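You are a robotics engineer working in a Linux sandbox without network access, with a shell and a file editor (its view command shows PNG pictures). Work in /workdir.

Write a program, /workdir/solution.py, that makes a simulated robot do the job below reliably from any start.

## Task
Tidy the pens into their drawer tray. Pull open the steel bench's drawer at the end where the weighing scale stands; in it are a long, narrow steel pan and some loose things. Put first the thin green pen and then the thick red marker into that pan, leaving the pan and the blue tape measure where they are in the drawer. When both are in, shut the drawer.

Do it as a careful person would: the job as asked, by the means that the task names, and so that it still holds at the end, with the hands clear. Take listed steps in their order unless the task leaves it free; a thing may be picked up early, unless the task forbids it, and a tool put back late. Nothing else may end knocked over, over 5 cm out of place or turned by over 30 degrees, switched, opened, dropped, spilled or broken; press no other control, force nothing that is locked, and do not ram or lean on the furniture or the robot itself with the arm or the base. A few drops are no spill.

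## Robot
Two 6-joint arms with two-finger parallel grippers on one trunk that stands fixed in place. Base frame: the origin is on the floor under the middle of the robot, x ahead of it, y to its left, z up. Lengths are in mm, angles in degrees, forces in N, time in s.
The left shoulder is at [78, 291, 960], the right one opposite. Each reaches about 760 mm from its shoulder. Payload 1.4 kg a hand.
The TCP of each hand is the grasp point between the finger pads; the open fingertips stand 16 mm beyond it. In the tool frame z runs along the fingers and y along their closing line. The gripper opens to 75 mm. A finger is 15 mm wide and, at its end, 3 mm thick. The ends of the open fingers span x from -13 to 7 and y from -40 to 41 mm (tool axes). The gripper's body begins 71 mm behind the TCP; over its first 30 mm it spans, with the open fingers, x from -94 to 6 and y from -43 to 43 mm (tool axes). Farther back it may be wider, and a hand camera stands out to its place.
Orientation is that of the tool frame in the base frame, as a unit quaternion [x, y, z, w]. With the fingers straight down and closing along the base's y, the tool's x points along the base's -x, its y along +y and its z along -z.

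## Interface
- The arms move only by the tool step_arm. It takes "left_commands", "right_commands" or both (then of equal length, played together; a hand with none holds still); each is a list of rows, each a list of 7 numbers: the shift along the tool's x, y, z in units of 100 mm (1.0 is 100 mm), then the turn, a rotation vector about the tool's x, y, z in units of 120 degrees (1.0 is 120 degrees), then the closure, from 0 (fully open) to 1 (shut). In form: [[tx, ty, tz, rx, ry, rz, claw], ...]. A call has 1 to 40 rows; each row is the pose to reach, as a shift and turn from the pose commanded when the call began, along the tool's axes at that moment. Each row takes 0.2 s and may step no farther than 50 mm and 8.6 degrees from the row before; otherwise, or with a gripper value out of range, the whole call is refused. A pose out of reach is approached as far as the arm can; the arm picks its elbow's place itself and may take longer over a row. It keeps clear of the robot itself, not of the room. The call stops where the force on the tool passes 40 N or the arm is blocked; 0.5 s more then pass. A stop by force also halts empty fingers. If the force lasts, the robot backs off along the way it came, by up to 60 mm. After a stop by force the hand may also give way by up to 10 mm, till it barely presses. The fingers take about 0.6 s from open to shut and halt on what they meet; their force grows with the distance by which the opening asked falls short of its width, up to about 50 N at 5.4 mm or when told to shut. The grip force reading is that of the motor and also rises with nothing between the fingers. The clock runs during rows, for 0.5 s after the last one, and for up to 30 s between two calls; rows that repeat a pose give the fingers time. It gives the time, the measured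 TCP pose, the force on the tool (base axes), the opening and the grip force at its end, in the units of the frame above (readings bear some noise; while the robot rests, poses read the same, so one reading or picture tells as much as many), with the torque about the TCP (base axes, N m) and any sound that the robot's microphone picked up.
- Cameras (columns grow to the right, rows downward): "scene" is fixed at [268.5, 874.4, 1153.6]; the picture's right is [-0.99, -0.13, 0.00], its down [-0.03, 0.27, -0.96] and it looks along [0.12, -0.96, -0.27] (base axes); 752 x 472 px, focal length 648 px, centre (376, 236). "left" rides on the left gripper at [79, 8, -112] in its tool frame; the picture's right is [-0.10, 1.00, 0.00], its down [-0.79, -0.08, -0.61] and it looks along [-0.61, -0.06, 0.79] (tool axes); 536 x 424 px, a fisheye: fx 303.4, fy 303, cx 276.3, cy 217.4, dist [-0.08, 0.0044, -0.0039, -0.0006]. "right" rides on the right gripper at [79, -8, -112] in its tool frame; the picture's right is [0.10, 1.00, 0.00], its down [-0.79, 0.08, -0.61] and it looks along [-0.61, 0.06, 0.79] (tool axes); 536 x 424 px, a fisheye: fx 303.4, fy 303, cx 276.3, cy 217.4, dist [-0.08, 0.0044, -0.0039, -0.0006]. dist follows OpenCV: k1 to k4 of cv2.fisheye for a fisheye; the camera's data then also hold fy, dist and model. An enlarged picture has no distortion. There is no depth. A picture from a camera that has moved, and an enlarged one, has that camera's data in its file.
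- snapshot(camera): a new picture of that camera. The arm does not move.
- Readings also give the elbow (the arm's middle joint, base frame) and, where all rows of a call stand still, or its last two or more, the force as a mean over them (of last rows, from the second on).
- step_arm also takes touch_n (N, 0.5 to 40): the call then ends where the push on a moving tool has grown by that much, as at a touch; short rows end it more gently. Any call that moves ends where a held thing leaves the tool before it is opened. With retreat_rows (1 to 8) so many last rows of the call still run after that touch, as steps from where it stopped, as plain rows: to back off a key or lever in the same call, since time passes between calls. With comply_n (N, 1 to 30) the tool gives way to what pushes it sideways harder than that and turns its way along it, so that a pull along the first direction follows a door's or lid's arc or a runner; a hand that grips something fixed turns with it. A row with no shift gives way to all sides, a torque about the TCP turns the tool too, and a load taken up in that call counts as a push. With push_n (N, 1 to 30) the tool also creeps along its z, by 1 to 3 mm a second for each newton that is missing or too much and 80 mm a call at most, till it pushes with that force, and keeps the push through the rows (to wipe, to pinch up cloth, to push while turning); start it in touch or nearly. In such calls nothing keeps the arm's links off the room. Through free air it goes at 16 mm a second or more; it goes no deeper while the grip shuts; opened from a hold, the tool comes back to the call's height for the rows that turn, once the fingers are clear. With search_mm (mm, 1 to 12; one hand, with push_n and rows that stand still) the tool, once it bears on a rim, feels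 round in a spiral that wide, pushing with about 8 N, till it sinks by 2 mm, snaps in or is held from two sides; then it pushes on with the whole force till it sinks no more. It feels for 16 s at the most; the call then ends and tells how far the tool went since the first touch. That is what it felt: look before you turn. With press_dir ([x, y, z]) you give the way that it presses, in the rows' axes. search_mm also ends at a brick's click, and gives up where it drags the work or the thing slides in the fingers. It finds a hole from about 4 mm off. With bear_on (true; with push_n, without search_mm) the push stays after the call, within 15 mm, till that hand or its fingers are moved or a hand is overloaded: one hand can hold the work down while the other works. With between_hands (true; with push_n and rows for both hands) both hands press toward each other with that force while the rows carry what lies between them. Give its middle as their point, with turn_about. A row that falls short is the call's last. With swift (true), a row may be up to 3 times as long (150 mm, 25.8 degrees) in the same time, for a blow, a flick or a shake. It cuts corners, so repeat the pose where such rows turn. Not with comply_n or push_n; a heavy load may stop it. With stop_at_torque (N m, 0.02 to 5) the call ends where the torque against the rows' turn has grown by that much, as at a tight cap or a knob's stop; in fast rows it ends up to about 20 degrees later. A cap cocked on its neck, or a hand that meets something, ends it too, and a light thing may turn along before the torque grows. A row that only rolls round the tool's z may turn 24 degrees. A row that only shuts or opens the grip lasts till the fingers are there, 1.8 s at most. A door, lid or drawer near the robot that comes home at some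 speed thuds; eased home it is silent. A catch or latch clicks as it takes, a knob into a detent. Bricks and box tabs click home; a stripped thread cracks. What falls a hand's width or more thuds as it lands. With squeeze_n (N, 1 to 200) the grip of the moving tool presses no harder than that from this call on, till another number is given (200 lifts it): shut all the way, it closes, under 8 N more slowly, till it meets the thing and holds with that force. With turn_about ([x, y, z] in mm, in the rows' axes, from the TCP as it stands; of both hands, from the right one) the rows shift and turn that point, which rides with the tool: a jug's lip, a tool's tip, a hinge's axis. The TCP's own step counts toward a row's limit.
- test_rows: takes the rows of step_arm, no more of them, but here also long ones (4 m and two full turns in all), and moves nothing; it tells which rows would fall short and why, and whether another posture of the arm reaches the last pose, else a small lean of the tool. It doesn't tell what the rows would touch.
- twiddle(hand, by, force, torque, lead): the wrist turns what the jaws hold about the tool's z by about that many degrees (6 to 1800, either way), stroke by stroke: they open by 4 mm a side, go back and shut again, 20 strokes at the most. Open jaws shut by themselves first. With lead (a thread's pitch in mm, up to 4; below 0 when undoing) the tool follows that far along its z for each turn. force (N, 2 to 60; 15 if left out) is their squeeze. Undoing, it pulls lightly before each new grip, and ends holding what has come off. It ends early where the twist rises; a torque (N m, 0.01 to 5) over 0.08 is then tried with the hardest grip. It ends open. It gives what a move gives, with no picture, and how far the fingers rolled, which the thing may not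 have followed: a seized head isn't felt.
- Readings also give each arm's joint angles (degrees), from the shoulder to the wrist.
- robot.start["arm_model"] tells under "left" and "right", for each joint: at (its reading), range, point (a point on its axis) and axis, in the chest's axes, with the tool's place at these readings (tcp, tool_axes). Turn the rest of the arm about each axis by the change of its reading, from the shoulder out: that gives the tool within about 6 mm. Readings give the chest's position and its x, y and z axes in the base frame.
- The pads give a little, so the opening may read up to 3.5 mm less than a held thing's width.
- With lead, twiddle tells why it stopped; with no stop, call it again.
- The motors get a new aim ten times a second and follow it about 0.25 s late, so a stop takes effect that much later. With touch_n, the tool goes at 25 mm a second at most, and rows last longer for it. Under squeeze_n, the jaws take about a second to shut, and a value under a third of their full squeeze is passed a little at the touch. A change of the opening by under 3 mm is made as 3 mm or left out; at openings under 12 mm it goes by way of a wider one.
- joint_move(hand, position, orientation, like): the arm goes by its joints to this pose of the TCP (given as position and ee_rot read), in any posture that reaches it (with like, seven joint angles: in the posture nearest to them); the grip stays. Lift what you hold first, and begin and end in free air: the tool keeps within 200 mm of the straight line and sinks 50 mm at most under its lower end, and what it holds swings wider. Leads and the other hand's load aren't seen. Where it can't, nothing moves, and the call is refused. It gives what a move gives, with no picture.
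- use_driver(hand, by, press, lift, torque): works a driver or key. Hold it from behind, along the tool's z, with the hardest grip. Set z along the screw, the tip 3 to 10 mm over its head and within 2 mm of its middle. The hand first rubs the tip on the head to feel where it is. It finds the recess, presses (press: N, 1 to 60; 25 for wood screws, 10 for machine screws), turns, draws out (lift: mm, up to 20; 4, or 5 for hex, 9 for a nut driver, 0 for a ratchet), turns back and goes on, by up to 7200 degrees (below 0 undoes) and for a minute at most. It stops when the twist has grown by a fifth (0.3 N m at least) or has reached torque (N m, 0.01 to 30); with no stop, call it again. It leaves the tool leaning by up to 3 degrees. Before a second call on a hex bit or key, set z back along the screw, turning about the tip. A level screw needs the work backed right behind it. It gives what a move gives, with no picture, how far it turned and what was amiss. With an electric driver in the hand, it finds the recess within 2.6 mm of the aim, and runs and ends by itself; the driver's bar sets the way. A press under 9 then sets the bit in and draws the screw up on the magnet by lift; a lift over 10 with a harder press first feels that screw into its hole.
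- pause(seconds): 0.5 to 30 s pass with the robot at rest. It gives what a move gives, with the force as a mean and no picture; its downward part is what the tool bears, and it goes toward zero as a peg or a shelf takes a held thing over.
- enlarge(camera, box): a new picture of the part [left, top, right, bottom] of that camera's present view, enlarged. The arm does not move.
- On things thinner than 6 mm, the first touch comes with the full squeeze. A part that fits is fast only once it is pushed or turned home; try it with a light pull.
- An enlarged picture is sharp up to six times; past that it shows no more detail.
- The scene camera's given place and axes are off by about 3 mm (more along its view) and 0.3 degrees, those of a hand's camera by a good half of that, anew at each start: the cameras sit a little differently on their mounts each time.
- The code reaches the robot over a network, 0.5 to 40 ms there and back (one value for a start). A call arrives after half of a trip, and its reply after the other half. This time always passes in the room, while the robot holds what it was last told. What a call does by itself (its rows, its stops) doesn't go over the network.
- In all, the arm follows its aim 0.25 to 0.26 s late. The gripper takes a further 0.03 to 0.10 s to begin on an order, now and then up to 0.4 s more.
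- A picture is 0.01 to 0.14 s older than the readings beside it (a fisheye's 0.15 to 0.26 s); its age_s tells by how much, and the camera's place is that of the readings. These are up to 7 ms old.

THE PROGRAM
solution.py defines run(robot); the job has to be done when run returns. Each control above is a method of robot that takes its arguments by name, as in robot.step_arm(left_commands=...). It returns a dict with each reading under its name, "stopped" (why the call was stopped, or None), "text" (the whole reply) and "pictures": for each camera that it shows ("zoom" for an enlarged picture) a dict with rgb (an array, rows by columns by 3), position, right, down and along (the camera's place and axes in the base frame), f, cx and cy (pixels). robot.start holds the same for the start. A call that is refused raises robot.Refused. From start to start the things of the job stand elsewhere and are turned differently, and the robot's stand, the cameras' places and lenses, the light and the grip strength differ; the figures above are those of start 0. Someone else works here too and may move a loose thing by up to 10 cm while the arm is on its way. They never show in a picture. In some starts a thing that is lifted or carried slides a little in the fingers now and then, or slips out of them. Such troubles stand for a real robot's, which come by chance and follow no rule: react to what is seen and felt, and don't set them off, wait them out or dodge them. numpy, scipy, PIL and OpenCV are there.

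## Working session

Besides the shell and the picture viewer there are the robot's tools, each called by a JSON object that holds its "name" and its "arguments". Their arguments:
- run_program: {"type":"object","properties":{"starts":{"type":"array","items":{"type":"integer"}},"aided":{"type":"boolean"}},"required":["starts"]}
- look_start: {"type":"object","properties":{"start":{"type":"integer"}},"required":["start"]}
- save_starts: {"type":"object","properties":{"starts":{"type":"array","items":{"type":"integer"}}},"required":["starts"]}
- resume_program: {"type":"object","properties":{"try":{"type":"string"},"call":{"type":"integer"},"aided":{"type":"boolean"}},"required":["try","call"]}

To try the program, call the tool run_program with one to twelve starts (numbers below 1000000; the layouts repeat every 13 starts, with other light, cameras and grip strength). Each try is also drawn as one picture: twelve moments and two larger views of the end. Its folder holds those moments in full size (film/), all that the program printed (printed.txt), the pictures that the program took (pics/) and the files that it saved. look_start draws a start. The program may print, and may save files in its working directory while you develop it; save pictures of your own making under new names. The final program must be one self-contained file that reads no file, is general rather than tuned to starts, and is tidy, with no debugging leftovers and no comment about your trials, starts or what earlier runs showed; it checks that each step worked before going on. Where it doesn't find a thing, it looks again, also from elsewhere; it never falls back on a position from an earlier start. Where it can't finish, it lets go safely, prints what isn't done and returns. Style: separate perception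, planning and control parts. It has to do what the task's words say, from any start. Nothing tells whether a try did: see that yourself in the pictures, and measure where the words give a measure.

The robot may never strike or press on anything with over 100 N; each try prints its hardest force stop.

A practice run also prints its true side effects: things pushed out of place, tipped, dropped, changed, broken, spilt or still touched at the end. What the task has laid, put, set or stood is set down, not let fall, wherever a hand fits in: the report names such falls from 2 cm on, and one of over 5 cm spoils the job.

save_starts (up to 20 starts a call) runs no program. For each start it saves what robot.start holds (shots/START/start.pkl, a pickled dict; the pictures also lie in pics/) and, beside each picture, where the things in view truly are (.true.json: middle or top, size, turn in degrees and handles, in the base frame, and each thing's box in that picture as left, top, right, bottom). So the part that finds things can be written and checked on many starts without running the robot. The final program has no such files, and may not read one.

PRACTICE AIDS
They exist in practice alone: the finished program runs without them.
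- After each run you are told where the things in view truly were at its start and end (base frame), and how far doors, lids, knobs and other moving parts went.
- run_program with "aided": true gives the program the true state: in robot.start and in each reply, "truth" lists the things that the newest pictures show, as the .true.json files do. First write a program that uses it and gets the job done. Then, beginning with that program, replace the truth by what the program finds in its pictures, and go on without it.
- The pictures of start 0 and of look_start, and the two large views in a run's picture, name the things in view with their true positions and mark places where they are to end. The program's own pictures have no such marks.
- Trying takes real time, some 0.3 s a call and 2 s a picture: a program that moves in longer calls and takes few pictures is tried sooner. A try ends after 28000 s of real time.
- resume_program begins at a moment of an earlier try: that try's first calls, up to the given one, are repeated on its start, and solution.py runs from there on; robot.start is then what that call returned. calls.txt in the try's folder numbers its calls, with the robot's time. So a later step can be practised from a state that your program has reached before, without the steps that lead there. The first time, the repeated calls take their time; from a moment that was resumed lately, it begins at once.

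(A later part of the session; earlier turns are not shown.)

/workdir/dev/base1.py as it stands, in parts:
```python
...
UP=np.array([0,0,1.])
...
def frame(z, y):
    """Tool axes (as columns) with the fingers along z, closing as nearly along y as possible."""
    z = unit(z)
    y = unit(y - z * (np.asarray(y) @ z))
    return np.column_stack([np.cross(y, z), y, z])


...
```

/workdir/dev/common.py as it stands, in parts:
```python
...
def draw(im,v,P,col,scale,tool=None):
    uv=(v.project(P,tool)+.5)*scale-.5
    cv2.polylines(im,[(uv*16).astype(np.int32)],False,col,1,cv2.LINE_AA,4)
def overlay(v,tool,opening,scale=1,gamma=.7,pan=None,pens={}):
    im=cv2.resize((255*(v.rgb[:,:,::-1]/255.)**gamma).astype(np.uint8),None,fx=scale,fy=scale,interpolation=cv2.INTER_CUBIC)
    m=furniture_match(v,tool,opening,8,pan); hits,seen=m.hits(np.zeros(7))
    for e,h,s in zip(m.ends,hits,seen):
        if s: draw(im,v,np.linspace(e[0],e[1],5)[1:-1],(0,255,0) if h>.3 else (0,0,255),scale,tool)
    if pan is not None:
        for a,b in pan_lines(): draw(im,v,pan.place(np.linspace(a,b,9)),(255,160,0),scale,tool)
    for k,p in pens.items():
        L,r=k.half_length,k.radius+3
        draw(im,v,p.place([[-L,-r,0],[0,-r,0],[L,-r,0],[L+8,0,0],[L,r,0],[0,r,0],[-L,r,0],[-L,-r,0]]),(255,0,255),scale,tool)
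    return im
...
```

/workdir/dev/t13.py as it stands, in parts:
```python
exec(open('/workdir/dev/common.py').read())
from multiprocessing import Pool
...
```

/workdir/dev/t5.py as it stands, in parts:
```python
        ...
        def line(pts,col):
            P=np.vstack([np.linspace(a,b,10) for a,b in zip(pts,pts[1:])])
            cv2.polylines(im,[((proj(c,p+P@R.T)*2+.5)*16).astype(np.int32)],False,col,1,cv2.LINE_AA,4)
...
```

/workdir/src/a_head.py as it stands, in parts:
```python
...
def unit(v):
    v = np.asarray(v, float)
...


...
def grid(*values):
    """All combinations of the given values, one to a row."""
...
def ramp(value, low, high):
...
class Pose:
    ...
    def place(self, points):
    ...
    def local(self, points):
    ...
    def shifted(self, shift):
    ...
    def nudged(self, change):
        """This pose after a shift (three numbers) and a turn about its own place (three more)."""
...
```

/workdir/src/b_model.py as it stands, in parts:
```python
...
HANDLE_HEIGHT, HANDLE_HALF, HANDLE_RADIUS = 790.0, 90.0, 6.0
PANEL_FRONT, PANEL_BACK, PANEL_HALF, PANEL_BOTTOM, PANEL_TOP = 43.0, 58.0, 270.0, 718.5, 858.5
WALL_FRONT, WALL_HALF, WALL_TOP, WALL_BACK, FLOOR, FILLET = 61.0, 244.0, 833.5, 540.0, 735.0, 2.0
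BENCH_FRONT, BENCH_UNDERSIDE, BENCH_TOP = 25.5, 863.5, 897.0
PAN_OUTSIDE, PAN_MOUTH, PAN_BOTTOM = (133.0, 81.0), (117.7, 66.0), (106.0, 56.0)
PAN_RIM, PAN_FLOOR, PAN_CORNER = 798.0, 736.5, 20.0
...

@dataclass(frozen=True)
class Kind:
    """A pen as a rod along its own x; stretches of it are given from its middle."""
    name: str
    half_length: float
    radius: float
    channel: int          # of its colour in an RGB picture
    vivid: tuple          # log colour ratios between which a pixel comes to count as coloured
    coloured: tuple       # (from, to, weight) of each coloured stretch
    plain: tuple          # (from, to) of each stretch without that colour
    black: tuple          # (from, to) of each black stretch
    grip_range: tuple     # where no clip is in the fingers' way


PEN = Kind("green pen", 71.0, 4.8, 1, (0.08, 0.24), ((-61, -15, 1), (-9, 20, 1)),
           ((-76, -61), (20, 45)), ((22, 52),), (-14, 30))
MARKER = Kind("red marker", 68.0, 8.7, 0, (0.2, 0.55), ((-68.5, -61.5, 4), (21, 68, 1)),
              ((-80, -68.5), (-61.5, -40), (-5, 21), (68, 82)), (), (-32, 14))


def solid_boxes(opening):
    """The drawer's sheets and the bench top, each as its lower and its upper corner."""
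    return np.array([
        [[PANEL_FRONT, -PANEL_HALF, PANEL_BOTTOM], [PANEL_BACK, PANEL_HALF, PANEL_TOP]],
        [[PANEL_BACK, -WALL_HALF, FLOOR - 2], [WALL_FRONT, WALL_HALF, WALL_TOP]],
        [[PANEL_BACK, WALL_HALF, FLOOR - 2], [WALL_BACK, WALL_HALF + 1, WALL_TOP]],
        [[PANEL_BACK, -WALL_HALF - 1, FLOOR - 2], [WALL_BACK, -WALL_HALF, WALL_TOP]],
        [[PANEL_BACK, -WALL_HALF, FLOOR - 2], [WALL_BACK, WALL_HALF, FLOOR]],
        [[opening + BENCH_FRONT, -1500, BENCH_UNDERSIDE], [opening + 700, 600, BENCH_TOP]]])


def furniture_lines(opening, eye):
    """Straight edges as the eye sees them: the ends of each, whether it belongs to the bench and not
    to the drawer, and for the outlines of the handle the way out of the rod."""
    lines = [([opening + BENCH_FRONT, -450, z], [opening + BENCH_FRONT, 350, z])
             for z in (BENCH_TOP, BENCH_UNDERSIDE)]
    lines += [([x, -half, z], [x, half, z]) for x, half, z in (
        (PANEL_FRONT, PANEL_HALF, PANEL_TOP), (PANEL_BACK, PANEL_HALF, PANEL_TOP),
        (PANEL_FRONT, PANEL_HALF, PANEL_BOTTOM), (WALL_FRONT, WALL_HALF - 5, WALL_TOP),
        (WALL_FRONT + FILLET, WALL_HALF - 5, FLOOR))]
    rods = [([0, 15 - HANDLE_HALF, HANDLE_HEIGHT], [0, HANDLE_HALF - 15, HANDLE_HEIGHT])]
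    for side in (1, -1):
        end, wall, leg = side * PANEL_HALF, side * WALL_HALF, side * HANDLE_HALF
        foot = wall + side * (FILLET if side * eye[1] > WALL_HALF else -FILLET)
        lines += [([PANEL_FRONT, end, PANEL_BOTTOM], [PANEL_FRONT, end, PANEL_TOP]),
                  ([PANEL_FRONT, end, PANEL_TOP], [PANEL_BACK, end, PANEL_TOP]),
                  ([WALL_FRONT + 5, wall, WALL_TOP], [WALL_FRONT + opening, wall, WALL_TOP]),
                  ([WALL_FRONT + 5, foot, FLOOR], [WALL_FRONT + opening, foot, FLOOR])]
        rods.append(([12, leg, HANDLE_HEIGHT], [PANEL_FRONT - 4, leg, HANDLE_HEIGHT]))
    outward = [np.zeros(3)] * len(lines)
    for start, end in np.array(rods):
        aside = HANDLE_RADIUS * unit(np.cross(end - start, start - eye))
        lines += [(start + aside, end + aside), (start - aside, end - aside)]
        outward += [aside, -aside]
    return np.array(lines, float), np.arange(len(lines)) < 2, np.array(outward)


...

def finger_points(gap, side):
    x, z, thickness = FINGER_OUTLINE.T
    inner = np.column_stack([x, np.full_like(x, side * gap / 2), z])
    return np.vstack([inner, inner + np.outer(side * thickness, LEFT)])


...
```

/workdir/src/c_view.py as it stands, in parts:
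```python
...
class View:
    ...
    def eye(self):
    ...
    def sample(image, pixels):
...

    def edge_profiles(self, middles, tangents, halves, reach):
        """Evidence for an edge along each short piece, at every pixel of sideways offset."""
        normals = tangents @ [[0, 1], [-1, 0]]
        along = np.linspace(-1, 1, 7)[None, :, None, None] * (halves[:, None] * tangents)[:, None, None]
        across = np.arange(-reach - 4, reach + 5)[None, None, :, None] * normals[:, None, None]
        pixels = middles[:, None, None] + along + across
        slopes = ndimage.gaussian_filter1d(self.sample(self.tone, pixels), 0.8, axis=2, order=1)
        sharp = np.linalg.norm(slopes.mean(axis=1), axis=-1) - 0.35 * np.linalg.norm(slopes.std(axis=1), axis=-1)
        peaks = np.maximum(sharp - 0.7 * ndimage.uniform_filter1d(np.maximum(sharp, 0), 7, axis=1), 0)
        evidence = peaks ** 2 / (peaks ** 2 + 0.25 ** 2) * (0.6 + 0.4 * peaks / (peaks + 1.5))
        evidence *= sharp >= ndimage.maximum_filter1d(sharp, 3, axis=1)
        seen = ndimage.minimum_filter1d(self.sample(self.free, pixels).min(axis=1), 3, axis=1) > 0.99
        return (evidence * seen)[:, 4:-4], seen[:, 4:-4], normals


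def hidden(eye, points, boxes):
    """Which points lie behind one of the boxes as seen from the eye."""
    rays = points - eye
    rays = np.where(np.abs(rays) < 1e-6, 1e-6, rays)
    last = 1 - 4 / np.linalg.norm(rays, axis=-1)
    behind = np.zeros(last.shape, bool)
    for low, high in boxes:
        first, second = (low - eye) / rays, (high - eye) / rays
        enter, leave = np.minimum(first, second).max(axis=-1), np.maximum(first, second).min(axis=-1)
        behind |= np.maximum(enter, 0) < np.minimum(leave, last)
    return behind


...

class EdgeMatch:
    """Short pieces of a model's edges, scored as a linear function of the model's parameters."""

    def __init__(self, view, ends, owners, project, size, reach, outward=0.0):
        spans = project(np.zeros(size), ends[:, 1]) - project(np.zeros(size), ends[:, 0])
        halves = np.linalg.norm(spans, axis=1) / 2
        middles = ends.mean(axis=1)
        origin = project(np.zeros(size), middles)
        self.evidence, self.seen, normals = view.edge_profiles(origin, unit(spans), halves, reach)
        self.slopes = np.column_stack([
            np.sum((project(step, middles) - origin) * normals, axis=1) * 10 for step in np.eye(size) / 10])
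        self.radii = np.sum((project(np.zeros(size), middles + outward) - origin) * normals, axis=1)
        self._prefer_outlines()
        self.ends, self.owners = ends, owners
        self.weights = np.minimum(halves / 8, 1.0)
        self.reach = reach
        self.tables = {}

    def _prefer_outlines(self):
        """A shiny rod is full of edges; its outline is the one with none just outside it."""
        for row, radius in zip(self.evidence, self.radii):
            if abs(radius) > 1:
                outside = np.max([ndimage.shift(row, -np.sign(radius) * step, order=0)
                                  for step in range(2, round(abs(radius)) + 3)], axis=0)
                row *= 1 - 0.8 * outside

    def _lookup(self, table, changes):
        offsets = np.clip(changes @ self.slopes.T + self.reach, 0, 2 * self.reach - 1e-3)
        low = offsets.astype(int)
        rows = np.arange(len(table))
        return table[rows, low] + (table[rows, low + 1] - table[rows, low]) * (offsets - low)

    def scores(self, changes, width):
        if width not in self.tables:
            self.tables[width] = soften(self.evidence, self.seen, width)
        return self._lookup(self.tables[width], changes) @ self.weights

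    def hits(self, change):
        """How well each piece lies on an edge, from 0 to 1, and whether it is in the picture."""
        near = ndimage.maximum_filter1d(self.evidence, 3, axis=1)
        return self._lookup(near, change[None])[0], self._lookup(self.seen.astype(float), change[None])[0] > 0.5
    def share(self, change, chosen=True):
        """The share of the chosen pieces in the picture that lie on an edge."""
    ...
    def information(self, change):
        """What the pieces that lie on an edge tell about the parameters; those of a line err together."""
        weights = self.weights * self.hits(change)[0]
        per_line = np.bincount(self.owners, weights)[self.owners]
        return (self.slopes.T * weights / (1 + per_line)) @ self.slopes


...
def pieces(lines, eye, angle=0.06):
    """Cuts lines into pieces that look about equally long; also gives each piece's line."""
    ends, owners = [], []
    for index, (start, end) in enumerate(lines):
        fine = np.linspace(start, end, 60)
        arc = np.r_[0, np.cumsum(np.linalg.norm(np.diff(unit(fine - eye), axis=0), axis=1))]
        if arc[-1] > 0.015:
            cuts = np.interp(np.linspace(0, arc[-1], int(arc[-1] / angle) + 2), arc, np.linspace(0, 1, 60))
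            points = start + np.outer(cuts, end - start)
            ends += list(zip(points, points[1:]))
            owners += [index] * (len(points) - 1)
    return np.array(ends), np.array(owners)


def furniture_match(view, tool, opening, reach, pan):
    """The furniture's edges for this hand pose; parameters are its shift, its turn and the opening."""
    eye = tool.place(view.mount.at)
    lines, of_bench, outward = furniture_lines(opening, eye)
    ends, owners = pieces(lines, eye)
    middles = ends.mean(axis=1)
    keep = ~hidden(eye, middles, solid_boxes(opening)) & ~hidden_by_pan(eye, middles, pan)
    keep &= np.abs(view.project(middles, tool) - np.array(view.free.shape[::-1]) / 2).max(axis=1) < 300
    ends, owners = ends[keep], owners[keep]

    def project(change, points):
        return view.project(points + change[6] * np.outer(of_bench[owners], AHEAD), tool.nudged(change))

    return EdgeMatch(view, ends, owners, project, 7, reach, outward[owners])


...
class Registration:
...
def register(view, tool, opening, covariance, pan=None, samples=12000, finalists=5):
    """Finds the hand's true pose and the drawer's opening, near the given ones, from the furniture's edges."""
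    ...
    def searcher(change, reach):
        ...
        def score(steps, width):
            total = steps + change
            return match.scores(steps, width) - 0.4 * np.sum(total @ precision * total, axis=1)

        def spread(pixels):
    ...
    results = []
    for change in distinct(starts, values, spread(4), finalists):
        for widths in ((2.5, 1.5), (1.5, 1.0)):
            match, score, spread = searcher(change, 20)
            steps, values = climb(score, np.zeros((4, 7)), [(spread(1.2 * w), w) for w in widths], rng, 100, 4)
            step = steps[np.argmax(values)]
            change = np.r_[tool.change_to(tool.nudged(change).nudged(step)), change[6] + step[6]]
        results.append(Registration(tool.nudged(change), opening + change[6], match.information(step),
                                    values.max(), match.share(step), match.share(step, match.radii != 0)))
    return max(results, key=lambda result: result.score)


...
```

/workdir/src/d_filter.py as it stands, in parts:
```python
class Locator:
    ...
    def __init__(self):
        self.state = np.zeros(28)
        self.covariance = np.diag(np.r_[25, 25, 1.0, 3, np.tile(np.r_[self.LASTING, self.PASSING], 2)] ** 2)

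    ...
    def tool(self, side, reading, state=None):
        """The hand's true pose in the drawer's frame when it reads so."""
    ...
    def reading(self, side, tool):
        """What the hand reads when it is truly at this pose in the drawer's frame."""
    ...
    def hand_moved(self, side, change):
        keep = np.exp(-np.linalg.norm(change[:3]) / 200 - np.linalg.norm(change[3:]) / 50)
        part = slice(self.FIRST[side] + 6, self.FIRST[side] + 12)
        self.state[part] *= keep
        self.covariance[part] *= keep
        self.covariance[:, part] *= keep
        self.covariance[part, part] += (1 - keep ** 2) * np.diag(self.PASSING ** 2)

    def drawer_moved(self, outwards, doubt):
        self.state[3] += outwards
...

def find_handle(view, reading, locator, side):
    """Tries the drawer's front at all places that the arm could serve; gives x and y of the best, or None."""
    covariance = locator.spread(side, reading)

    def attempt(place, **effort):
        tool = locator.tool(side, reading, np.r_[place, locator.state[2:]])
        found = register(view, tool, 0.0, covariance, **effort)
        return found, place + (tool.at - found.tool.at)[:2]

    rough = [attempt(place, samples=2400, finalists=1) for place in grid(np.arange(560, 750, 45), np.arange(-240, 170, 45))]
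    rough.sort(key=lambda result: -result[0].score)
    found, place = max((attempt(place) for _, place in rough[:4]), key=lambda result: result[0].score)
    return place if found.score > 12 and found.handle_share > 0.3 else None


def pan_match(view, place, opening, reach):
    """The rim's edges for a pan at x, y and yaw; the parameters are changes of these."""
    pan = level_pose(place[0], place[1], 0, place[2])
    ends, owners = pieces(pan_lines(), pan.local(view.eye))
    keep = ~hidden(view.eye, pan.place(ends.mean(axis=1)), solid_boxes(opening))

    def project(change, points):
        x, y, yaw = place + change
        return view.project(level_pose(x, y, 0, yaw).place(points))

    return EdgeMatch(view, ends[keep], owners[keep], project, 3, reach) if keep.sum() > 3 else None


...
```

View /workdir/dev/m.png

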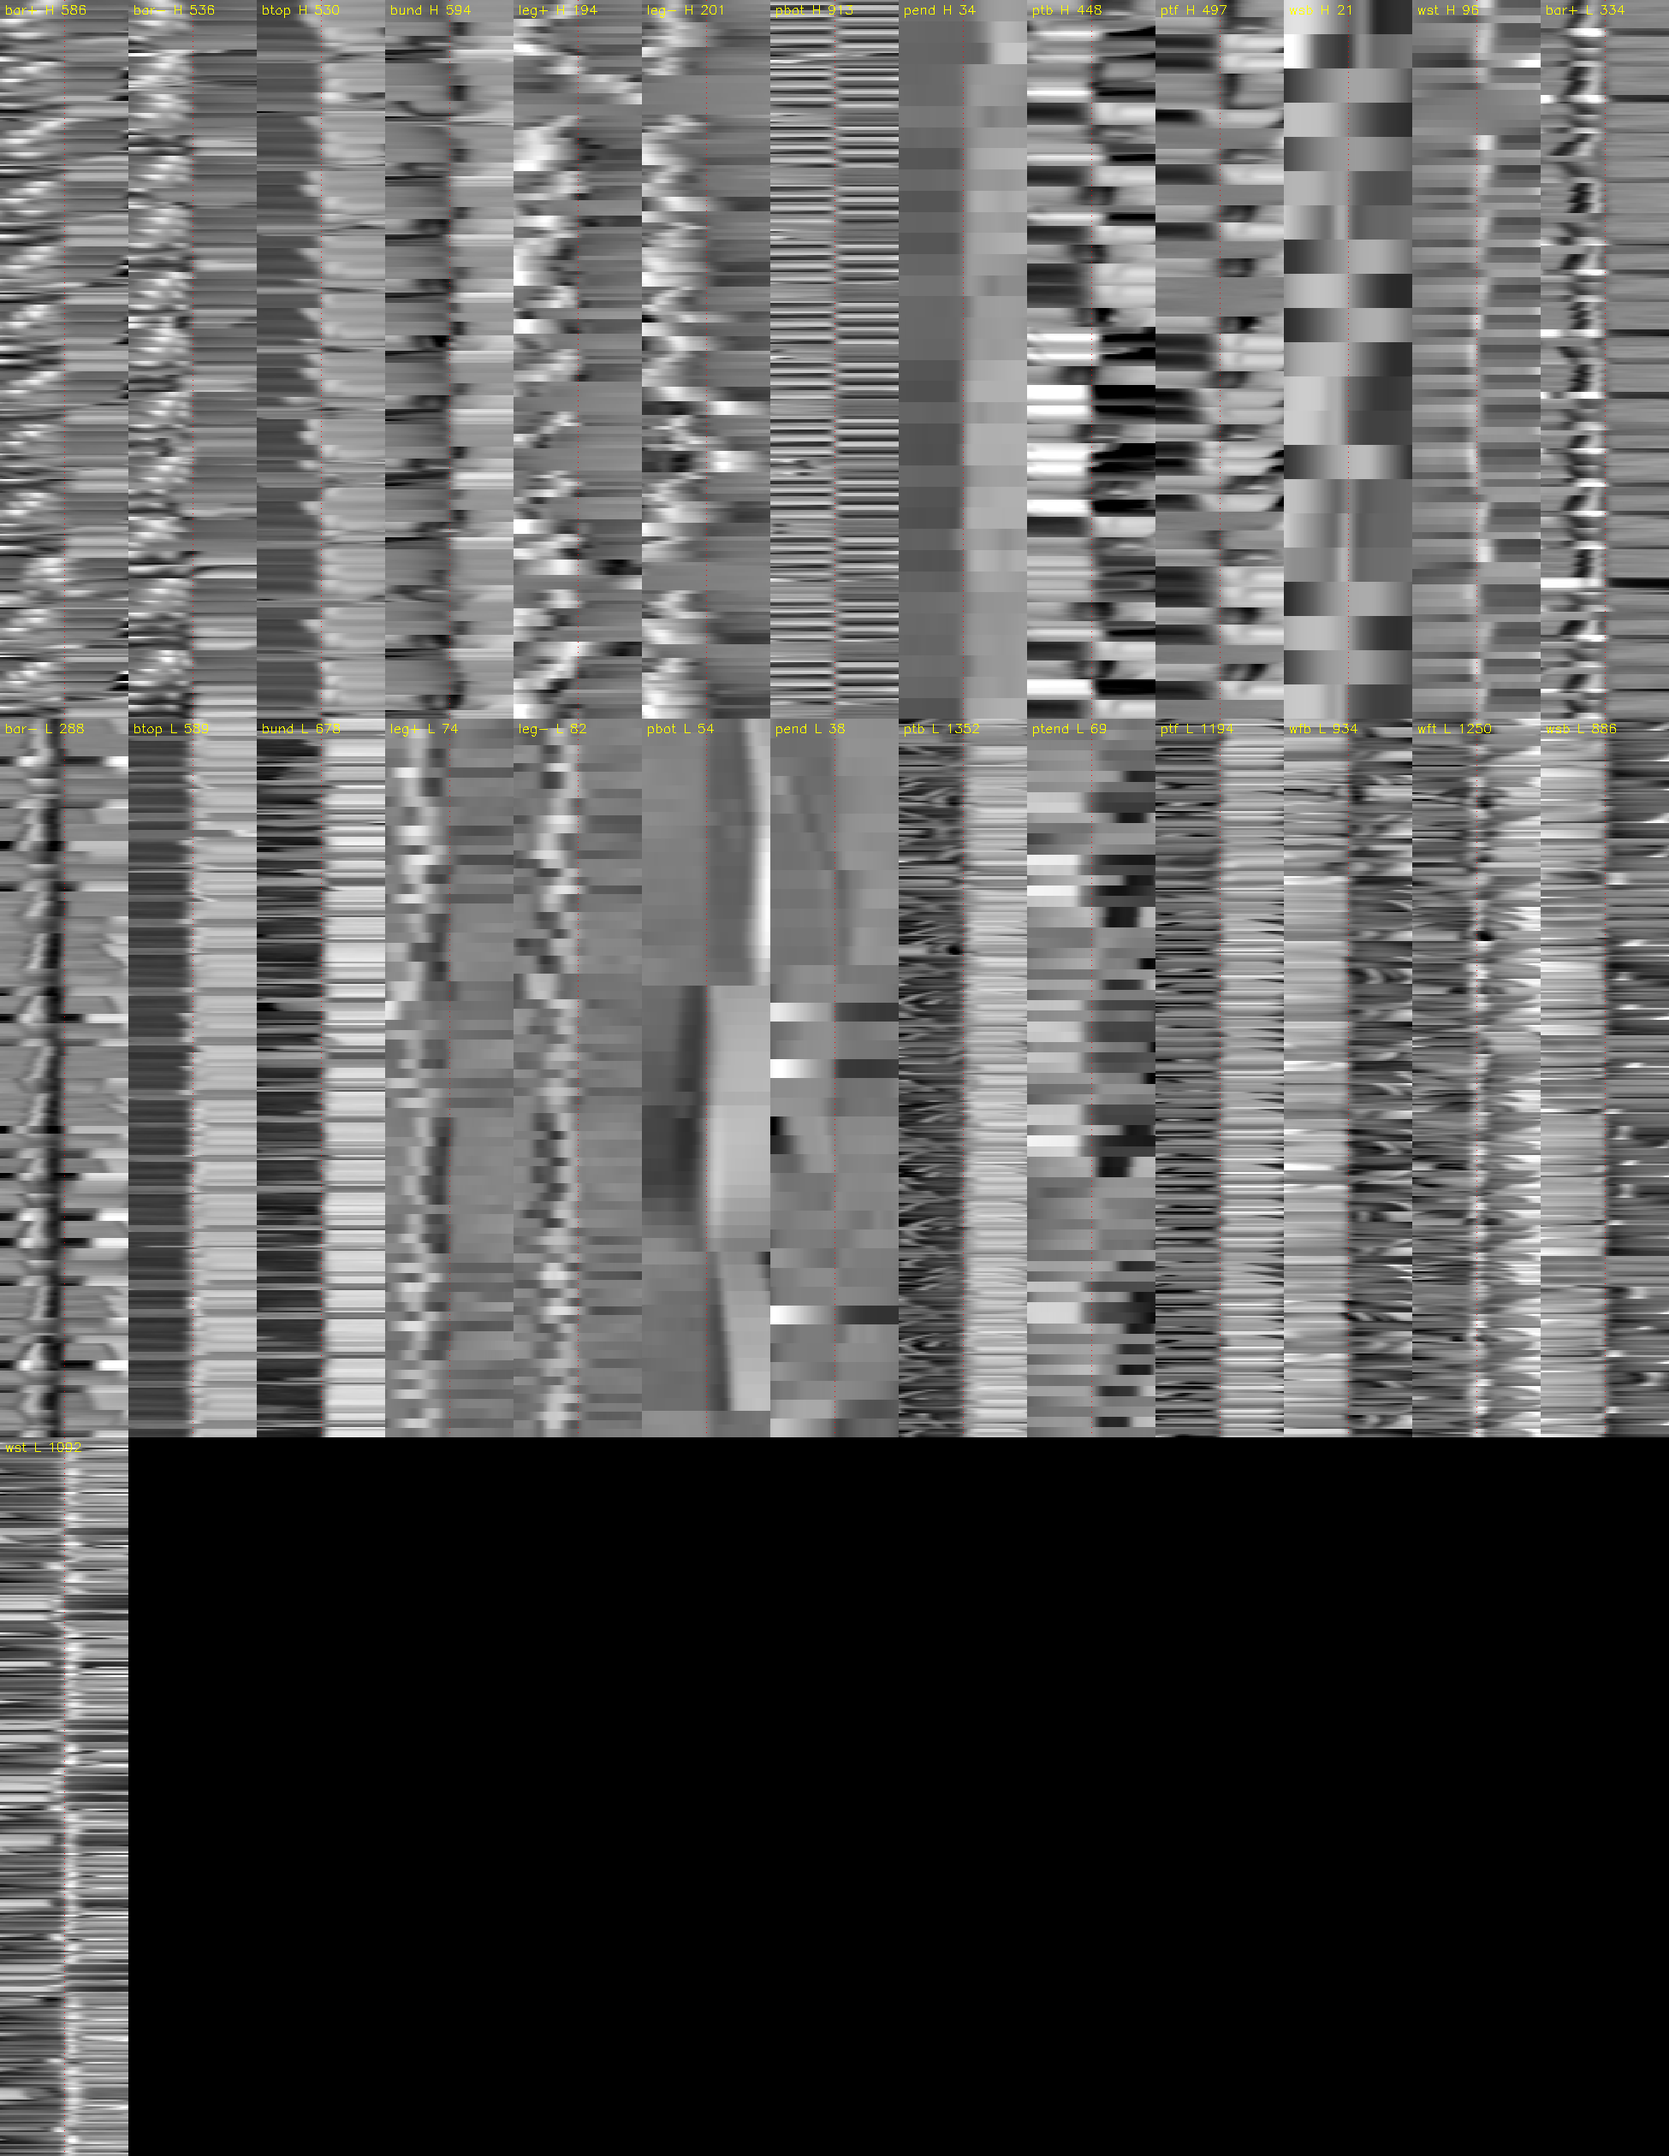

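```bash
cd /workdir && python3 - <<'EOF'
s=open('src/b_model.py').read()
a=s.index('def furniture_lines'); b=s.index('def finger_points')
s=s[:a]+'''@dataclass
class Line:
    """A straight feature: a "step" in brightness, a thin bright "ridge", or the middle of a shiny "rod"."""
    start: tuple
    end: tuple
    look: str = "step"
    bright: np.ndarray = field(default_factory=lambda: np.zeros(3))   # the brighter side of a step, if known
    of_bench: bool = False


def furniture_lines(opening, eye):
    def across(x, half, z, **details):
        return Line((x, -half, z), (x, half, z), **details)

    in_light = float(opening > 40)
    lines = [across(opening + BENCH_FRONT, 400, BENCH_TOP, bright=UP + AHEAD, of_bench=True),
             across(opening + BENCH_FRONT, 400, BENCH_UNDERSIDE, bright=UP, of_bench=True),
             across(PANEL_FRONT, PANEL_HALF, PANEL_TOP, bright=in_light * AHEAD),
             across(PANEL_FRONT, PANEL_HALF, PANEL_BOTTOM),
             across(WALL_FRONT, WALL_HALF - 5, WALL_TOP, look="ridge"),
             across(WALL_FRONT + FILLET, WALL_HALF - 5, FLOOR, bright=AHEAD),
             across(0, HANDLE_HALF - 12, HANDLE_HEIGHT, look="rod")]
    if in_light:
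        lines.append(across(PANEL_BACK, PANEL_HALF, PANEL_TOP, bright=-AHEAD))
    for side in (1, -1):
        end, wall, leg = side * PANEL_HALF, side * WALL_HALF, side * HANDLE_HALF
        inwards = -side * LEFT * (side * eye[1] < WALL_HALF)
        foot = wall + side * FILLET + 2 * FILLET * inwards[1]
        lines += [Line((PANEL_FRONT, end, PANEL_BOTTOM), (PANEL_FRONT, end, PANEL_TOP)),
                  Line((PANEL_FRONT, end, PANEL_TOP), (PANEL_BACK, end, PANEL_TOP), bright=-side * LEFT),
                  Line((WALL_FRONT + 5, wall, WALL_TOP), (WALL_FRONT + opening, wall, WALL_TOP), look="ridge"),
                  Line((WALL_FRONT + 5, foot, FLOOR), (WALL_FRONT + opening, foot, FLOOR), bright=inwards),
                  Line((10, leg, HANDLE_HEIGHT), (PANEL_FRONT - 3, leg, HANDLE_HEIGHT), look="rod")]
    return lines


def pan_lines():
    """The straight parts of the outer and inner edge of the pan's rim, in the pan's frame."""
    long, short = np.array(PAN_MOUTH) - PAN_CORNER
    lines = []
    for (length, width), rim in ((PAN_OUTSIDE, -1), (PAN_MOUTH, 1)):
        for side in (1, -1):
            lines += [Line((-long, side * width, PAN_RIM), (long, side * width, PAN_RIM), bright=rim * side * LEFT),
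                      Line((side * length, -short, PAN_RIM), (side * length, short, PAN_RIM), bright=rim * side * AHEAD)]
    return lines


'''+s[b:]
open('src/b_model.py','w').write(s)

s=open('src/c_view.py').read()
a=s.index('    def edge_profiles'); b=s.index('def hidden(')
s=s[:a]+'''    def profiles(self, middles, spans, reach):
        """The picture across each short piece of line, at seven places along it, and where it is seen."""
        along = np.linspace(-0.5, 0.5, 7)[None, :, None, None] * spans[:, None, None]
        across = np.arange(-reach, reach + 1)[None, None, :, None] * normals_of(spans)[:, None, None]
        pixels = middles[:, None, None] + along + across
        seen = ndimage.minimum_filter1d(self.sample(self.free, pixels).min(axis=1), 3, axis=1) > 0.99
        return self.sample(self.tone, pixels), seen


def normals_of(spans):
    return unit(spans) @ [[0, 1], [-1, 0]]


def peaks_of(response, faint):
    """Local maxima of a response along its last axis, as evidence from 0 to 1."""
    response = np.maximum(response, 0)
    peaks = np.maximum(response - 0.7 * ndimage.uniform_filter1d(response, 7), 0)
    evidence = peaks ** 2 / (peaks ** 2 + faint ** 2) * (0.6 + 0.4 * peaks / (peaks + 6 * faint))
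    return evidence * (response >= ndimage.maximum_filter1d(response, 3))


def step_evidence(tones, rising):
    """`rising` is 1 or -1 for each piece where it is known which side is the brighter, else 0."""
    slopes = ndimage.gaussian_filter1d(tones, 0.8, axis=2, order=1)
    mean = slopes.mean(axis=1)
    sharp = np.linalg.norm(mean, axis=-1) - 0.35 * np.linalg.norm(slopes.std(axis=1), axis=-1)
    return peaks_of(sharp, 0.25) * np.where(mean.sum(axis=-1) * rising[:, None] < 0, 0.3, 1.0)


def ridge_evidence(tones):
    bends = -ndimage.gaussian_filter1d(tones.mean(axis=(1, 3)), 1.0, axis=1, order=2)
    light = tones.mean(axis=(1, 3))
    crest = light - np.maximum(np.roll(light, 3, axis=1), np.roll(light, -3, axis=1))
    return peaks_of(bends, 0.15) * (0.55 + 0.45 * ramp(crest, -1, 2))


def rod_evidence(tones, radii):
    """A shiny rod shows as a band full of streaks between two calm ones."""
    slopes = np.abs(ndimage.gaussian_filter1d(tones.mean(axis=3), 0.8, axis=2, order=1)).mean(axis=1)
    busy = ramp(ndimage.maximum_filter1d(slopes, 3), 0.4, 1.6)
    evidence = np.zeros_like(busy)
    for index, radius in enumerate(radii):
        calm = max(radius * 0.6, 3)
        offsets = np.abs(np.arange(-round(radius + calm + 1), round(radius + calm + 1) + 1))
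        inside, outside = offsets <= radius, offsets > radius + 1
        evidence[index] = ndimage.correlate1d(busy[index], inside / inside.sum() - outside / outside.sum())
    return ramp(evidence, 0.1, 0.8)


'''+s[b:]
a=s.index('class EdgeMatch'); b=s.index('    def _lookup')
s=s[:a]+'''class EdgeMatch:
    """Short pieces of a model's lines, scored as a linear function of the model's `size` parameters.

    `project(change, points, of_bench)` gives the pixels of the model's points after a change of these.
    """

    MARGIN = 16

    def __init__(self, view, lines, ends, owners, project, size, reach):
        self.ends, self.owners, self.reach = ends, owners, reach
        looks, bright, of_bench = (np.array([getattr(line, name) for line in lines])[owners]
                                   for name in ("look", "bright", "of_bench"))
        middles, none = ends.mean(axis=1), np.zeros(size)
        origins = project(none, middles, of_bench)
        spans = project(none, ends[:, 1], of_bench) - project(none, ends[:, 0], of_bench)

        def sideways(change, shift=0.0):
            return np.sum((project(change, middles + shift, of_bench) - origins) * normals_of(spans), axis=1)

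        self.slopes = np.column_stack([sideways(step) * 10 for step in np.eye(size) / 10])
        self.rods = looks == "rod"
        aside = HANDLE_RADIUS * unit(np.cross(ends[:, 1] - ends[:, 0], middles - view.eye))
        self.radii = np.abs(sideways(none, aside)) * self.rods
        tones, seen = view.profiles(origins, spans, reach + self.MARGIN)
        evidence = step_evidence(tones, np.sign(sideways(none, bright / 2)))
        ridges = looks == "ridge"
        evidence[ridges] = np.maximum(ridge_evidence(tones[ridges]), 0.5 * evidence[ridges])
        evidence[self.rods] = rod_evidence(tones[self.rods], self.radii[self.rods])
        self.evidence, self.seen = (table[:, self.MARGIN:-self.MARGIN] for table in (evidence * seen, seen))
        self.weights = np.minimum(np.linalg.norm(spans, axis=1) / 16, 1.0) * np.where(self.rods, 2.5, 1.0)
        self.tables = {}

'''+s[b:]
s=s.replace("weights = self.weights * self.hits(change)[0]\n","weights = self.weights * self.hits(change)[0] / (1 + self.radii ** 2 / 4)\n")
s=s.replace("""    for index, (start, end) in enumerate(lines):
""","""    for index, line in enumerate(lines):
        start, end = np.array([line.start, line.end], float)
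""")
s=s.replace("""    lines, of_bench, outward = furniture_lines(opening, eye)
""","""    lines = furniture_lines(opening, eye)
""")
s=s.replace("""    ends, owners = ends[keep], owners[keep]

    def project(change, points):
        return view.project(points + change[6] * np.outer(of_bench[owners], AHEAD), tool.nudged(change))

    return EdgeMatch(view, ends, owners, project, 7, reach, outward[owners])
""","""
    def project(change, points, of_bench):
        return view.project(points + change[6] * np.outer(of_bench, AHEAD), tool.nudged(change))

    return EdgeMatch(view, eye, lines, ends[keep], owners[keep], project, 7, reach)
""")
s=s.replace("def __init__(self, view, lines, ends","def __init__(self, view, eye, lines, ends").replace("middles - view.eye))\n        self.radii","middles - eye))\n        self.radii")
s=s.replace("match.share(step, match.radii != 0)","match.share(step, match.rods)")
s=s.replace("""            return match.scores(steps, width) - 0.4 * np.sum(total @ precision * total, axis=1)
""","""            return match.scores(steps, width) - 8 * np.log1p(np.sum(total @ precision * total, axis=1) / 16)
""")
open('src/c_view.py','w').write(s)

s=open('src/d_filter.py').read()
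a=s.index('def find_handle'); b=s.index('def pan_match')
s=s[:a]+'''def find_handle(view, reading, locator, side):
    """Searches for the shut drawer's front at all distances, then along the bench; gives its x and y or None."""
    covariance = locator.spread(side, reading)

    def tool_for(place):
        return locator.tool(side, reading, np.r_[place, locator.state[2:]])

    def attempt(tool):
        return register(view, tool, 0.0, covariance, finalists=3)

    def fit_at(tool):
        return furniture_match(view, tool, 0.0, 20, None).scores(grid([0], [-4, 0, 4], *[[0]] * 5), 2.5).max()

    rough = max((attempt(tool_for([x, reading.at[1] + 50])) for x in np.arange(540, 790, 40)), key=lambda fit: fit.score)
    along = sorted((rough.tool.shifted(y * LEFT) for y in np.arange(-252, 253, 12)), key=fit_at)
    best = max((attempt(tool_for((reading.at - tool.at)[:2])) for tool in along[-2:]), key=lambda fit: fit.score)
    return (reading.at - best.tool.at)[:2] if best.score > 15 and best.handle_share > 0.4 else None


'''+s[b:]
s=s.replace("""    ends, owners = pieces(pan_lines(), pan.local(view.eye))
""","""    eye, lines = pan.local(view.eye), pan_lines()
    ends, owners = pieces(lines, eye)
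""").replace("def project(change, points):\n        x, y, yaw","def project(change, points, _):\n        x, y, yaw").replace("EdgeMatch(view, ends[keep]","EdgeMatch(view, eye, lines, ends[keep]")
s=s.replace("np.r_[25, 25, 1.0, 3,","np.r_[20, 20, 1.0, 0.5,")
s=s.replace("""        self.covariance[part, part] += (1 - keep ** 2) * np.diag(self.PASSING ** 2)
""","""        self.covariance[part, part] += (1 - keep ** 2) * np.diag(self.PASSING ** 2)
        self.covariance[3, 3] += 2.0 if self.opening > 20 else 0.0
""")
open('src/d_filter.py','w').write(s)
s=open('dev/common.py').read()
s=s.replace("for a,b in pan_lines(): draw(im,v,pan.place(np.linspace(a,b,9))","for l in pan_lines(): draw(im,v,pan.place(np.linspace(l.start,l.end,9))")
open('dev/common.py','w').write(s)
EOF
time python3 dev/t13.py > /tmp/o.txt; grep -c . /tmp/o.txt; grep view0 /tmp/o.txt; head -56 /tmp/o.txt
```

```text
168
005_start1:view0         handle [12.3  3.7] sc 21 0.58 0.49 op -0.2 yaw 0.4 err [-12.2  -4.2  -2.9  -0.9  -1.8  -3.4] t1.9
005_start2:view0         handle [-23.2  13.6] sc 21 0.55 0.80 op -0.0 yaw -0.0 err [ 22.5 -20.7   0.5  -2.3   1.3  -0.1] t1.9
007_start10:view0        handle None sc 19 0.61 0.39 op -0.0 yaw -0.1 err [-13.1  -7.8  -8.8  -2.9  -1.   -0. ] t2.9
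007_start11:view0        handle None sc 19 0.68 0.38 op 0.1 yaw 0.1 err [-27.   -6.8  -4.3   0.6  -3.5  -0.9] t2.9
007_start12:view0        handle [19.2  3.2] sc 23 0.69 0.41 op 0.1 yaw -0.2 err [-18.9  -6.3  -5.5  -2.4  -2.5   1.8] t3.1
007_start17:view0        handle [12.8 13.9] sc 24 0.70 0.46 op 0.2 yaw 0.2 err [-16.  -11.3  -3.6  -0.4  -2.6  -1.6] t2.9
007_start20:view0        handle [22.   2.8] sc 28 0.66 0.40 op 0.1 yaw -0.1 err [-15.2  -0.7  -4.5   1.4  -2.3   0.6] t3.1
007_start26:view0        handle [27.4 -3.2] sc 24 0.76 0.44 op 0.1 yaw 0.1 err [-29.   -0.4   2.2   4.2  -5.8  -1.4] t3.3
007_start3:view0         handle [13.6  3.5] sc 24 0.68 0.46 op 0.3 yaw 0.2 err [-15.2  -1.8  -4.5   0.4  -2.2  -1.8] t3.0
007_start5:view0         handle [5.1 8.7] sc 22 0.70 0.42 op 0.1 yaw -0.1 err [ -6.1  -1.  -15.9  -6.9   0.1   1. ] t3.2
007_start8:view0         handle [14.3  6.9] sc 22 0.66 0.41 op 0.2 yaw -0.1 err [-16.   -9.4  -7.8  -3.7  -1.6   0.9] t3.1
007_start9:view0         handle [7.7 4.9] sc 26 0.66 0.54 op 0.1 yaw -0.3 err [-3.4 -1.9 -3.9 -2.9  2.1  2.6] t3.7
005_start1:view0         handle [12.3  3.7] sc 21 0.58 0.49 op -0.2 yaw 0.4 err [-12.2  -4.2  -2.9  -0.9  -1.8  -3.4] t1.9
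005_start1:view1         sc 24 0.65 0.46 op 0.1 yaw 0.2 err [-14.2  -2.6  -5.2  -1.1  -2.5  -2.1] t0.2
005_start1:view2         sc 46 0.75 0.78 op 0.1 yaw 0.1 err [-3.3  0.5 -2.5 -1.2  0.5 -2.8] t0.2
005_start1:view3         sc 39 0.79 0.84 op -0.1 yaw -0.6 err [ 0.4  8.  -4.7 -1.2  0.9 -2.2] t0.3
005_start1:view4         sc 34 0.59 0.62 op 3.6 yaw -0.9 err [ 4.2  0.3 -2.6 -2.2 -1.4 -1.5] t0.3
005_start1:view5         sc 28 0.55 0.45 op 10.1 yaw -1.0 err [10.7 -2.5 -2.3 -1.6 -2.7 -1. ] t0.4
005_start1:lookleft0     sc 42 0.80 0.47 op 5.9 yaw -1.0 pan None pen 0.00 None mar 0.59 [ 1.  1. -0.] tape [-11.   2.] t2.3
005_start1:lookleft1     sc 58 0.76 0.43 op 3.5 yaw -1.0 pan None pen 0.91 [ 1.  2. -0.] mar 0.69 [-0.  2. -1.] tape [-20.   6.] t2.3
005_start1:lookleft2     sc 47 0.62 0.51 op -0.6 yaw -1.0 pan None pen 0.21 [-4.  1. -2.] mar 0.92 [-2.  2. -0.] tape None t2.6
005_start1:lookleft3     sc 45 0.82 0.15 op 1.0 yaw -1.0 pan None pen 0.61 [-0.  1. -4.] mar 0.58 [ 2.  3. -3.] tape [-14.   2.] t2.4
005_start1:lookright0    sc 46 0.77 0.30 op -0.7 yaw -0.9 pan [-0.6 -1.5 -0.6] pen 0.42 [  0.  -1. -10.] mar 0.41 [   8.  -86. -176.] tape [-14.  -2.] t1.7
005_start1:lookright1    sc 58 0.71 0.44 op -0.6 yaw -0.9 pan [-1.4 -1.  -0.4] pen 0.00 None mar 0.42 [  10.  -85. -172.] tape [-9.  6.] t1.2
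005_start1:lookright2    sc 53 0.70 0.37 op -0.6 yaw -0.9 pan [-0.3  0.4  0. ] pen 0.59 [ 0. -0. -8.] mar 0.57 [ 1.  7. -1.] tape [-6.  3.] t0.7
005_start1:lookright3    sc 42 0.83 0.33 op 2.6 yaw -0.9 pan [ 4.3 -7.4  0.3] pen 0.00 None mar 0.00 None tape [-11.   3.] t0.6
005_start2:view0         handle [-23.2  13.6] sc 21 0.55 0.80 op -0.0 yaw -0.0 err [ 22.5 -20.7   0.5  -2.3   1.3  -0.1] t1.9
005_start2:view1         sc 11 0.48 0.58 op -0.0 yaw -0.2 err [ -6.1 -13.4  10.5  -2.4   1.    0.1] t0.2
005_start2:view2         sc 20 0.45 0.48 op -0.1 yaw -0.1 err [ -2.9 -17.7  12.9  -2.    1.4   0.2] t0.2
005_start2:view3         sc 13 0.37 0.42 op 0.0 yaw 0.1 err [ -5.9 -21.6  14.6  -2.1  -0.    0.3] t0.3
005_start2:view4         sc 15 0.35 0.50 op 0.3 yaw 0.4 err [ -2.5 -17.6  10.8  -2.4   0.7  -1.1] t0.4
005_start2:view5         sc 14 0.52 0.17 op -12.3 yaw -0.2 err [-16.4 -22.2   4.9  -4.5   3.7  -1.3] t0.4
005_start2:lookleft0     sc 33 0.72 0.36 op -7.1 yaw -0.2 pan None pen 0.63 [ -2. -16.  -1.] mar 0.85 [ -0. -15.   1.] tape [-18.  -4.] t2.4
005_start2:lookleft1     sc 59 0.80 0.40 op -1.0 yaw -0.1 pan None pen 0.91 [-1. -1. -1.] mar 0.90 [-1. -3.  1.] tape [-14.  15.] t2.9
005_start2:lookleft2     sc 65 0.79 0.00 op -2.7 yaw -0.0 pan None pen 0.98 [-1. -2. -1.] mar 0.94 [ 0. -3.  0.] tape None t3.0
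005_start2:lookleft3     sc 42 0.82 0.15 op 2.3 yaw -0.1 pan None pen 0.97 [-1. -2. -1.] mar 0.95 [ 1. -1.  0.] tape [-8. -2.] t2.5
005_start2:lookright0    sc 37 0.74 0.16 op 4.6 yaw -0.3 pan None pen 0.86 [-2. -5. -0.] mar 0.49 [-0.  1.  0.] tape [-5. -2.] t2.3
005_start2:lookright1    sc 59 0.79 0.53 op 5.5 yaw -0.1 pan None pen 0.30 [-6. -2. -1.] mar 0.63 [-1.  5. -0.] tape None t3.4
005_start2:lookright2    sc 74 0.79 0.44 op 0.4 yaw -0.2 pan None pen 0.93 [-3. -1. -0.] mar 0.74 [-0.  5. -1.] tape [-2.  4.] t2.8
005_start2:lookright3    sc 37 0.73 0.07 op 3.4 yaw -0.1 pan None pen 0.19 [ 2. -9. -3.] mar 0.60 [ 1. -8. -0.] tape [ -6. -10.] t2.4
007_start10:view0        handle None sc 19 0.61 0.39 op -0.0 yaw -0.1 err [-13.1  -7.8  -8.8  -2.9  -1.   -0. ] t2.9
007_start10:view1        sc 26 0.73 0.46 op 0.1 yaw -0.1 err [-15.3  -1.5  -7.1  -3.3  -0.9   0.2] t0.2
007_start10:view2        sc 43 0.73 0.75 op 0.0 yaw -0.1 err [-1.  -2.9 -5.1 -2.9  2.2  0.2] t0.4
007_start10:view3        sc 32 0.71 0.69 op 0.0 yaw -0.3 err [ 1.3 -2.3 -9.  -2.8  1.9  0.7] t0.2
007_start10:view4        sc 42 0.71 0.78 op 4.3 yaw -0.0 err [ 6.1 -0.1 -4.3 -1.7  0.6  2.4] t0.4
007_start10:view5        sc 39 0.70 0.71 op 3.4 yaw -0.2 err [ 6.1 -2.1 -3.1 -1.7  1.4  2.5] t0.4
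007_start10:lookleft0    sc 34 0.66 0.36 op 5.2 yaw -0.5 pan None pen 0.89 [ 8. -6. -1.] mar 0.56 [-47. -80. 177.] tape None t2.1
007_start10:lookleft1    sc 79 0.77 0.46 op 6.5 yaw -0.5 pan None pen 0.00 None mar 0.91 [ 0.  1. -0.] tape None t3.3
007_start10:lookleft2    sc 61 0.74 0.43 op 5.2 yaw -0.5 pan None pen 0.96 [ 5. -2.  0.] mar 0.96 [ 2.  2. -0.] tape None t2.6
007_start10:lookleft3    sc 64 0.73 0.83 op 2.5 yaw -0.5 pan [-1.1 -1.3  0.3] pen 0.00 None mar 0.93 [-3.  3.  0.] tape [-25.   6.] t1.9
007_start10:lookright0   sc 47 0.83 0.00 op 2.4 yaw -0.3 pan [ 1.3 -0.7  0.4] pen 0.60 [-1. -6.  1.] mar 0.31 [-67. -58. -35.] tape [-13.  -1.] t0.7
007_start10:lookright1   sc 60 0.73 0.28 op 3.4 yaw -0.2 pan [ 0.1 -0.4  0.3] pen 0.17 [-1.  1. 11.] mar 0.46 [-48. -73. 173.] tape [-15.   0.] t0.6
007_start10:lookright2   sc 66 0.84 0.31 op -1.7 yaw -0.3 pan [0.  0.5 0.3] pen 0.61 [-2. -1.  1.] mar 0.57 [3. 8. 0.] tape [-28.  -0.] t0.7
007_start10:lookright3   sc 54 0.88 0.69 op 0.9 yaw -0.3 pan [ 0.2 -0.3  0.2] pen 0.97 [ 1. -2.  0.] mar 0.00 None tape [-15.   2.] t0.7
007_start11:view0        handle None sc 19 0.68 0.38 op 0.1 yaw 0.1 err [-27.   -6.8  -4.3   0.6  -3.5  -0.9] t2.9
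007_start11:view1        sc 21 0.66 0.45 op 0.2 yaw 0.0 err [-21.4  -7.1   4.6   0.9  -3.2  -0.4] t0.1
007_start11:view2        sc 39 0.73 0.65 op 0.2 yaw -0.2 err [-8.2 -4.7  6.7  0.7 -0.4 -0.1] t0.2
007_start11:view3        sc 38 0.74 0.68 op 0.7 yaw -0.2 err [-7.5 -4.8  5.3  1.  -0.9  0.3] t0.3
007_start11:view4        sc 32 0.59 0.56 op 4.7 yaw 0.4 err [-1.   0.2  4.4  0.9 -0.5  0.3] t0.4
007_start11:view5        sc 29 0.61 0.50 op 3.8 yaw 0.3 err [-1.  -0.7  3.6  1.5  0.   0.5] t0.4
007_start11:lookleft0    sc 40 0.74 0.31 op 1.9 yaw 0.5 pan None pen 0.63 [ 1. -1. -0.] mar 0.67 [-1. -4.  1.] tape None t2.2
007_start11:lookleft1    sc 63 0.77 0.23 op 1.8 yaw 0.4 pan None pen 0.55 [ 0.  0. -0.] mar 0.84 [-1. -3.  0.] tape None t2.1
007_start11:lookleft2    sc 60 0.81 0.36 op 2.2 yaw 0.4 pan None pen 0.58 [-0.  1. -0.] mar 0.66 [-2. -1.  1.] tape [-167.  333.] t3.2
007_start11:lookleft3    sc 75 0.86 0.00 op -0.2 yaw 0.5 pan [-0.1 -3.3  0.7] pen 0.00 None mar 0.89 [-2. -1. -1.] tape [-23.   5.] t1.9
007_start11:lookright0   sc 57 0.84 0.98 op 2.6 yaw 0.5 pan [-1.6 -1.9  0.8] pen 0.40 [ 2. -4.  2.] mar 0.48 [ -4. -36. 180.] tape [-12.   1.] t0.7
007_start11:lookright1   sc 66 0.75 0.33 op 3.9 yaw 0.4 pan [ 0.2 -1.6  0.9] pen 0.87 [ 2. -2. -0.] mar 0.63 [-2.  4. -0.] tape [-18. -11.] t0.6
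007_start11:lookright2   sc 68 0.85 0.00 op 2.4 yaw 0.4 pan [-0.4  1.1  0.4] pen 0.88 [ 1.  1. -0.] mar 0.74 [-2.  5.  0.] tape [-33.  -1.] t0.7
007_start11:lookright3   sc 55 0.84 0.15 op 3.0 yaw 0.4 pan [ 5.4 -6.2  2.2] pen 0.00 None mar 0.00 None tape [-15.  -1.] t0.6
real	1m56.490s
user	3m1.999s
sys	0m8.165s
```

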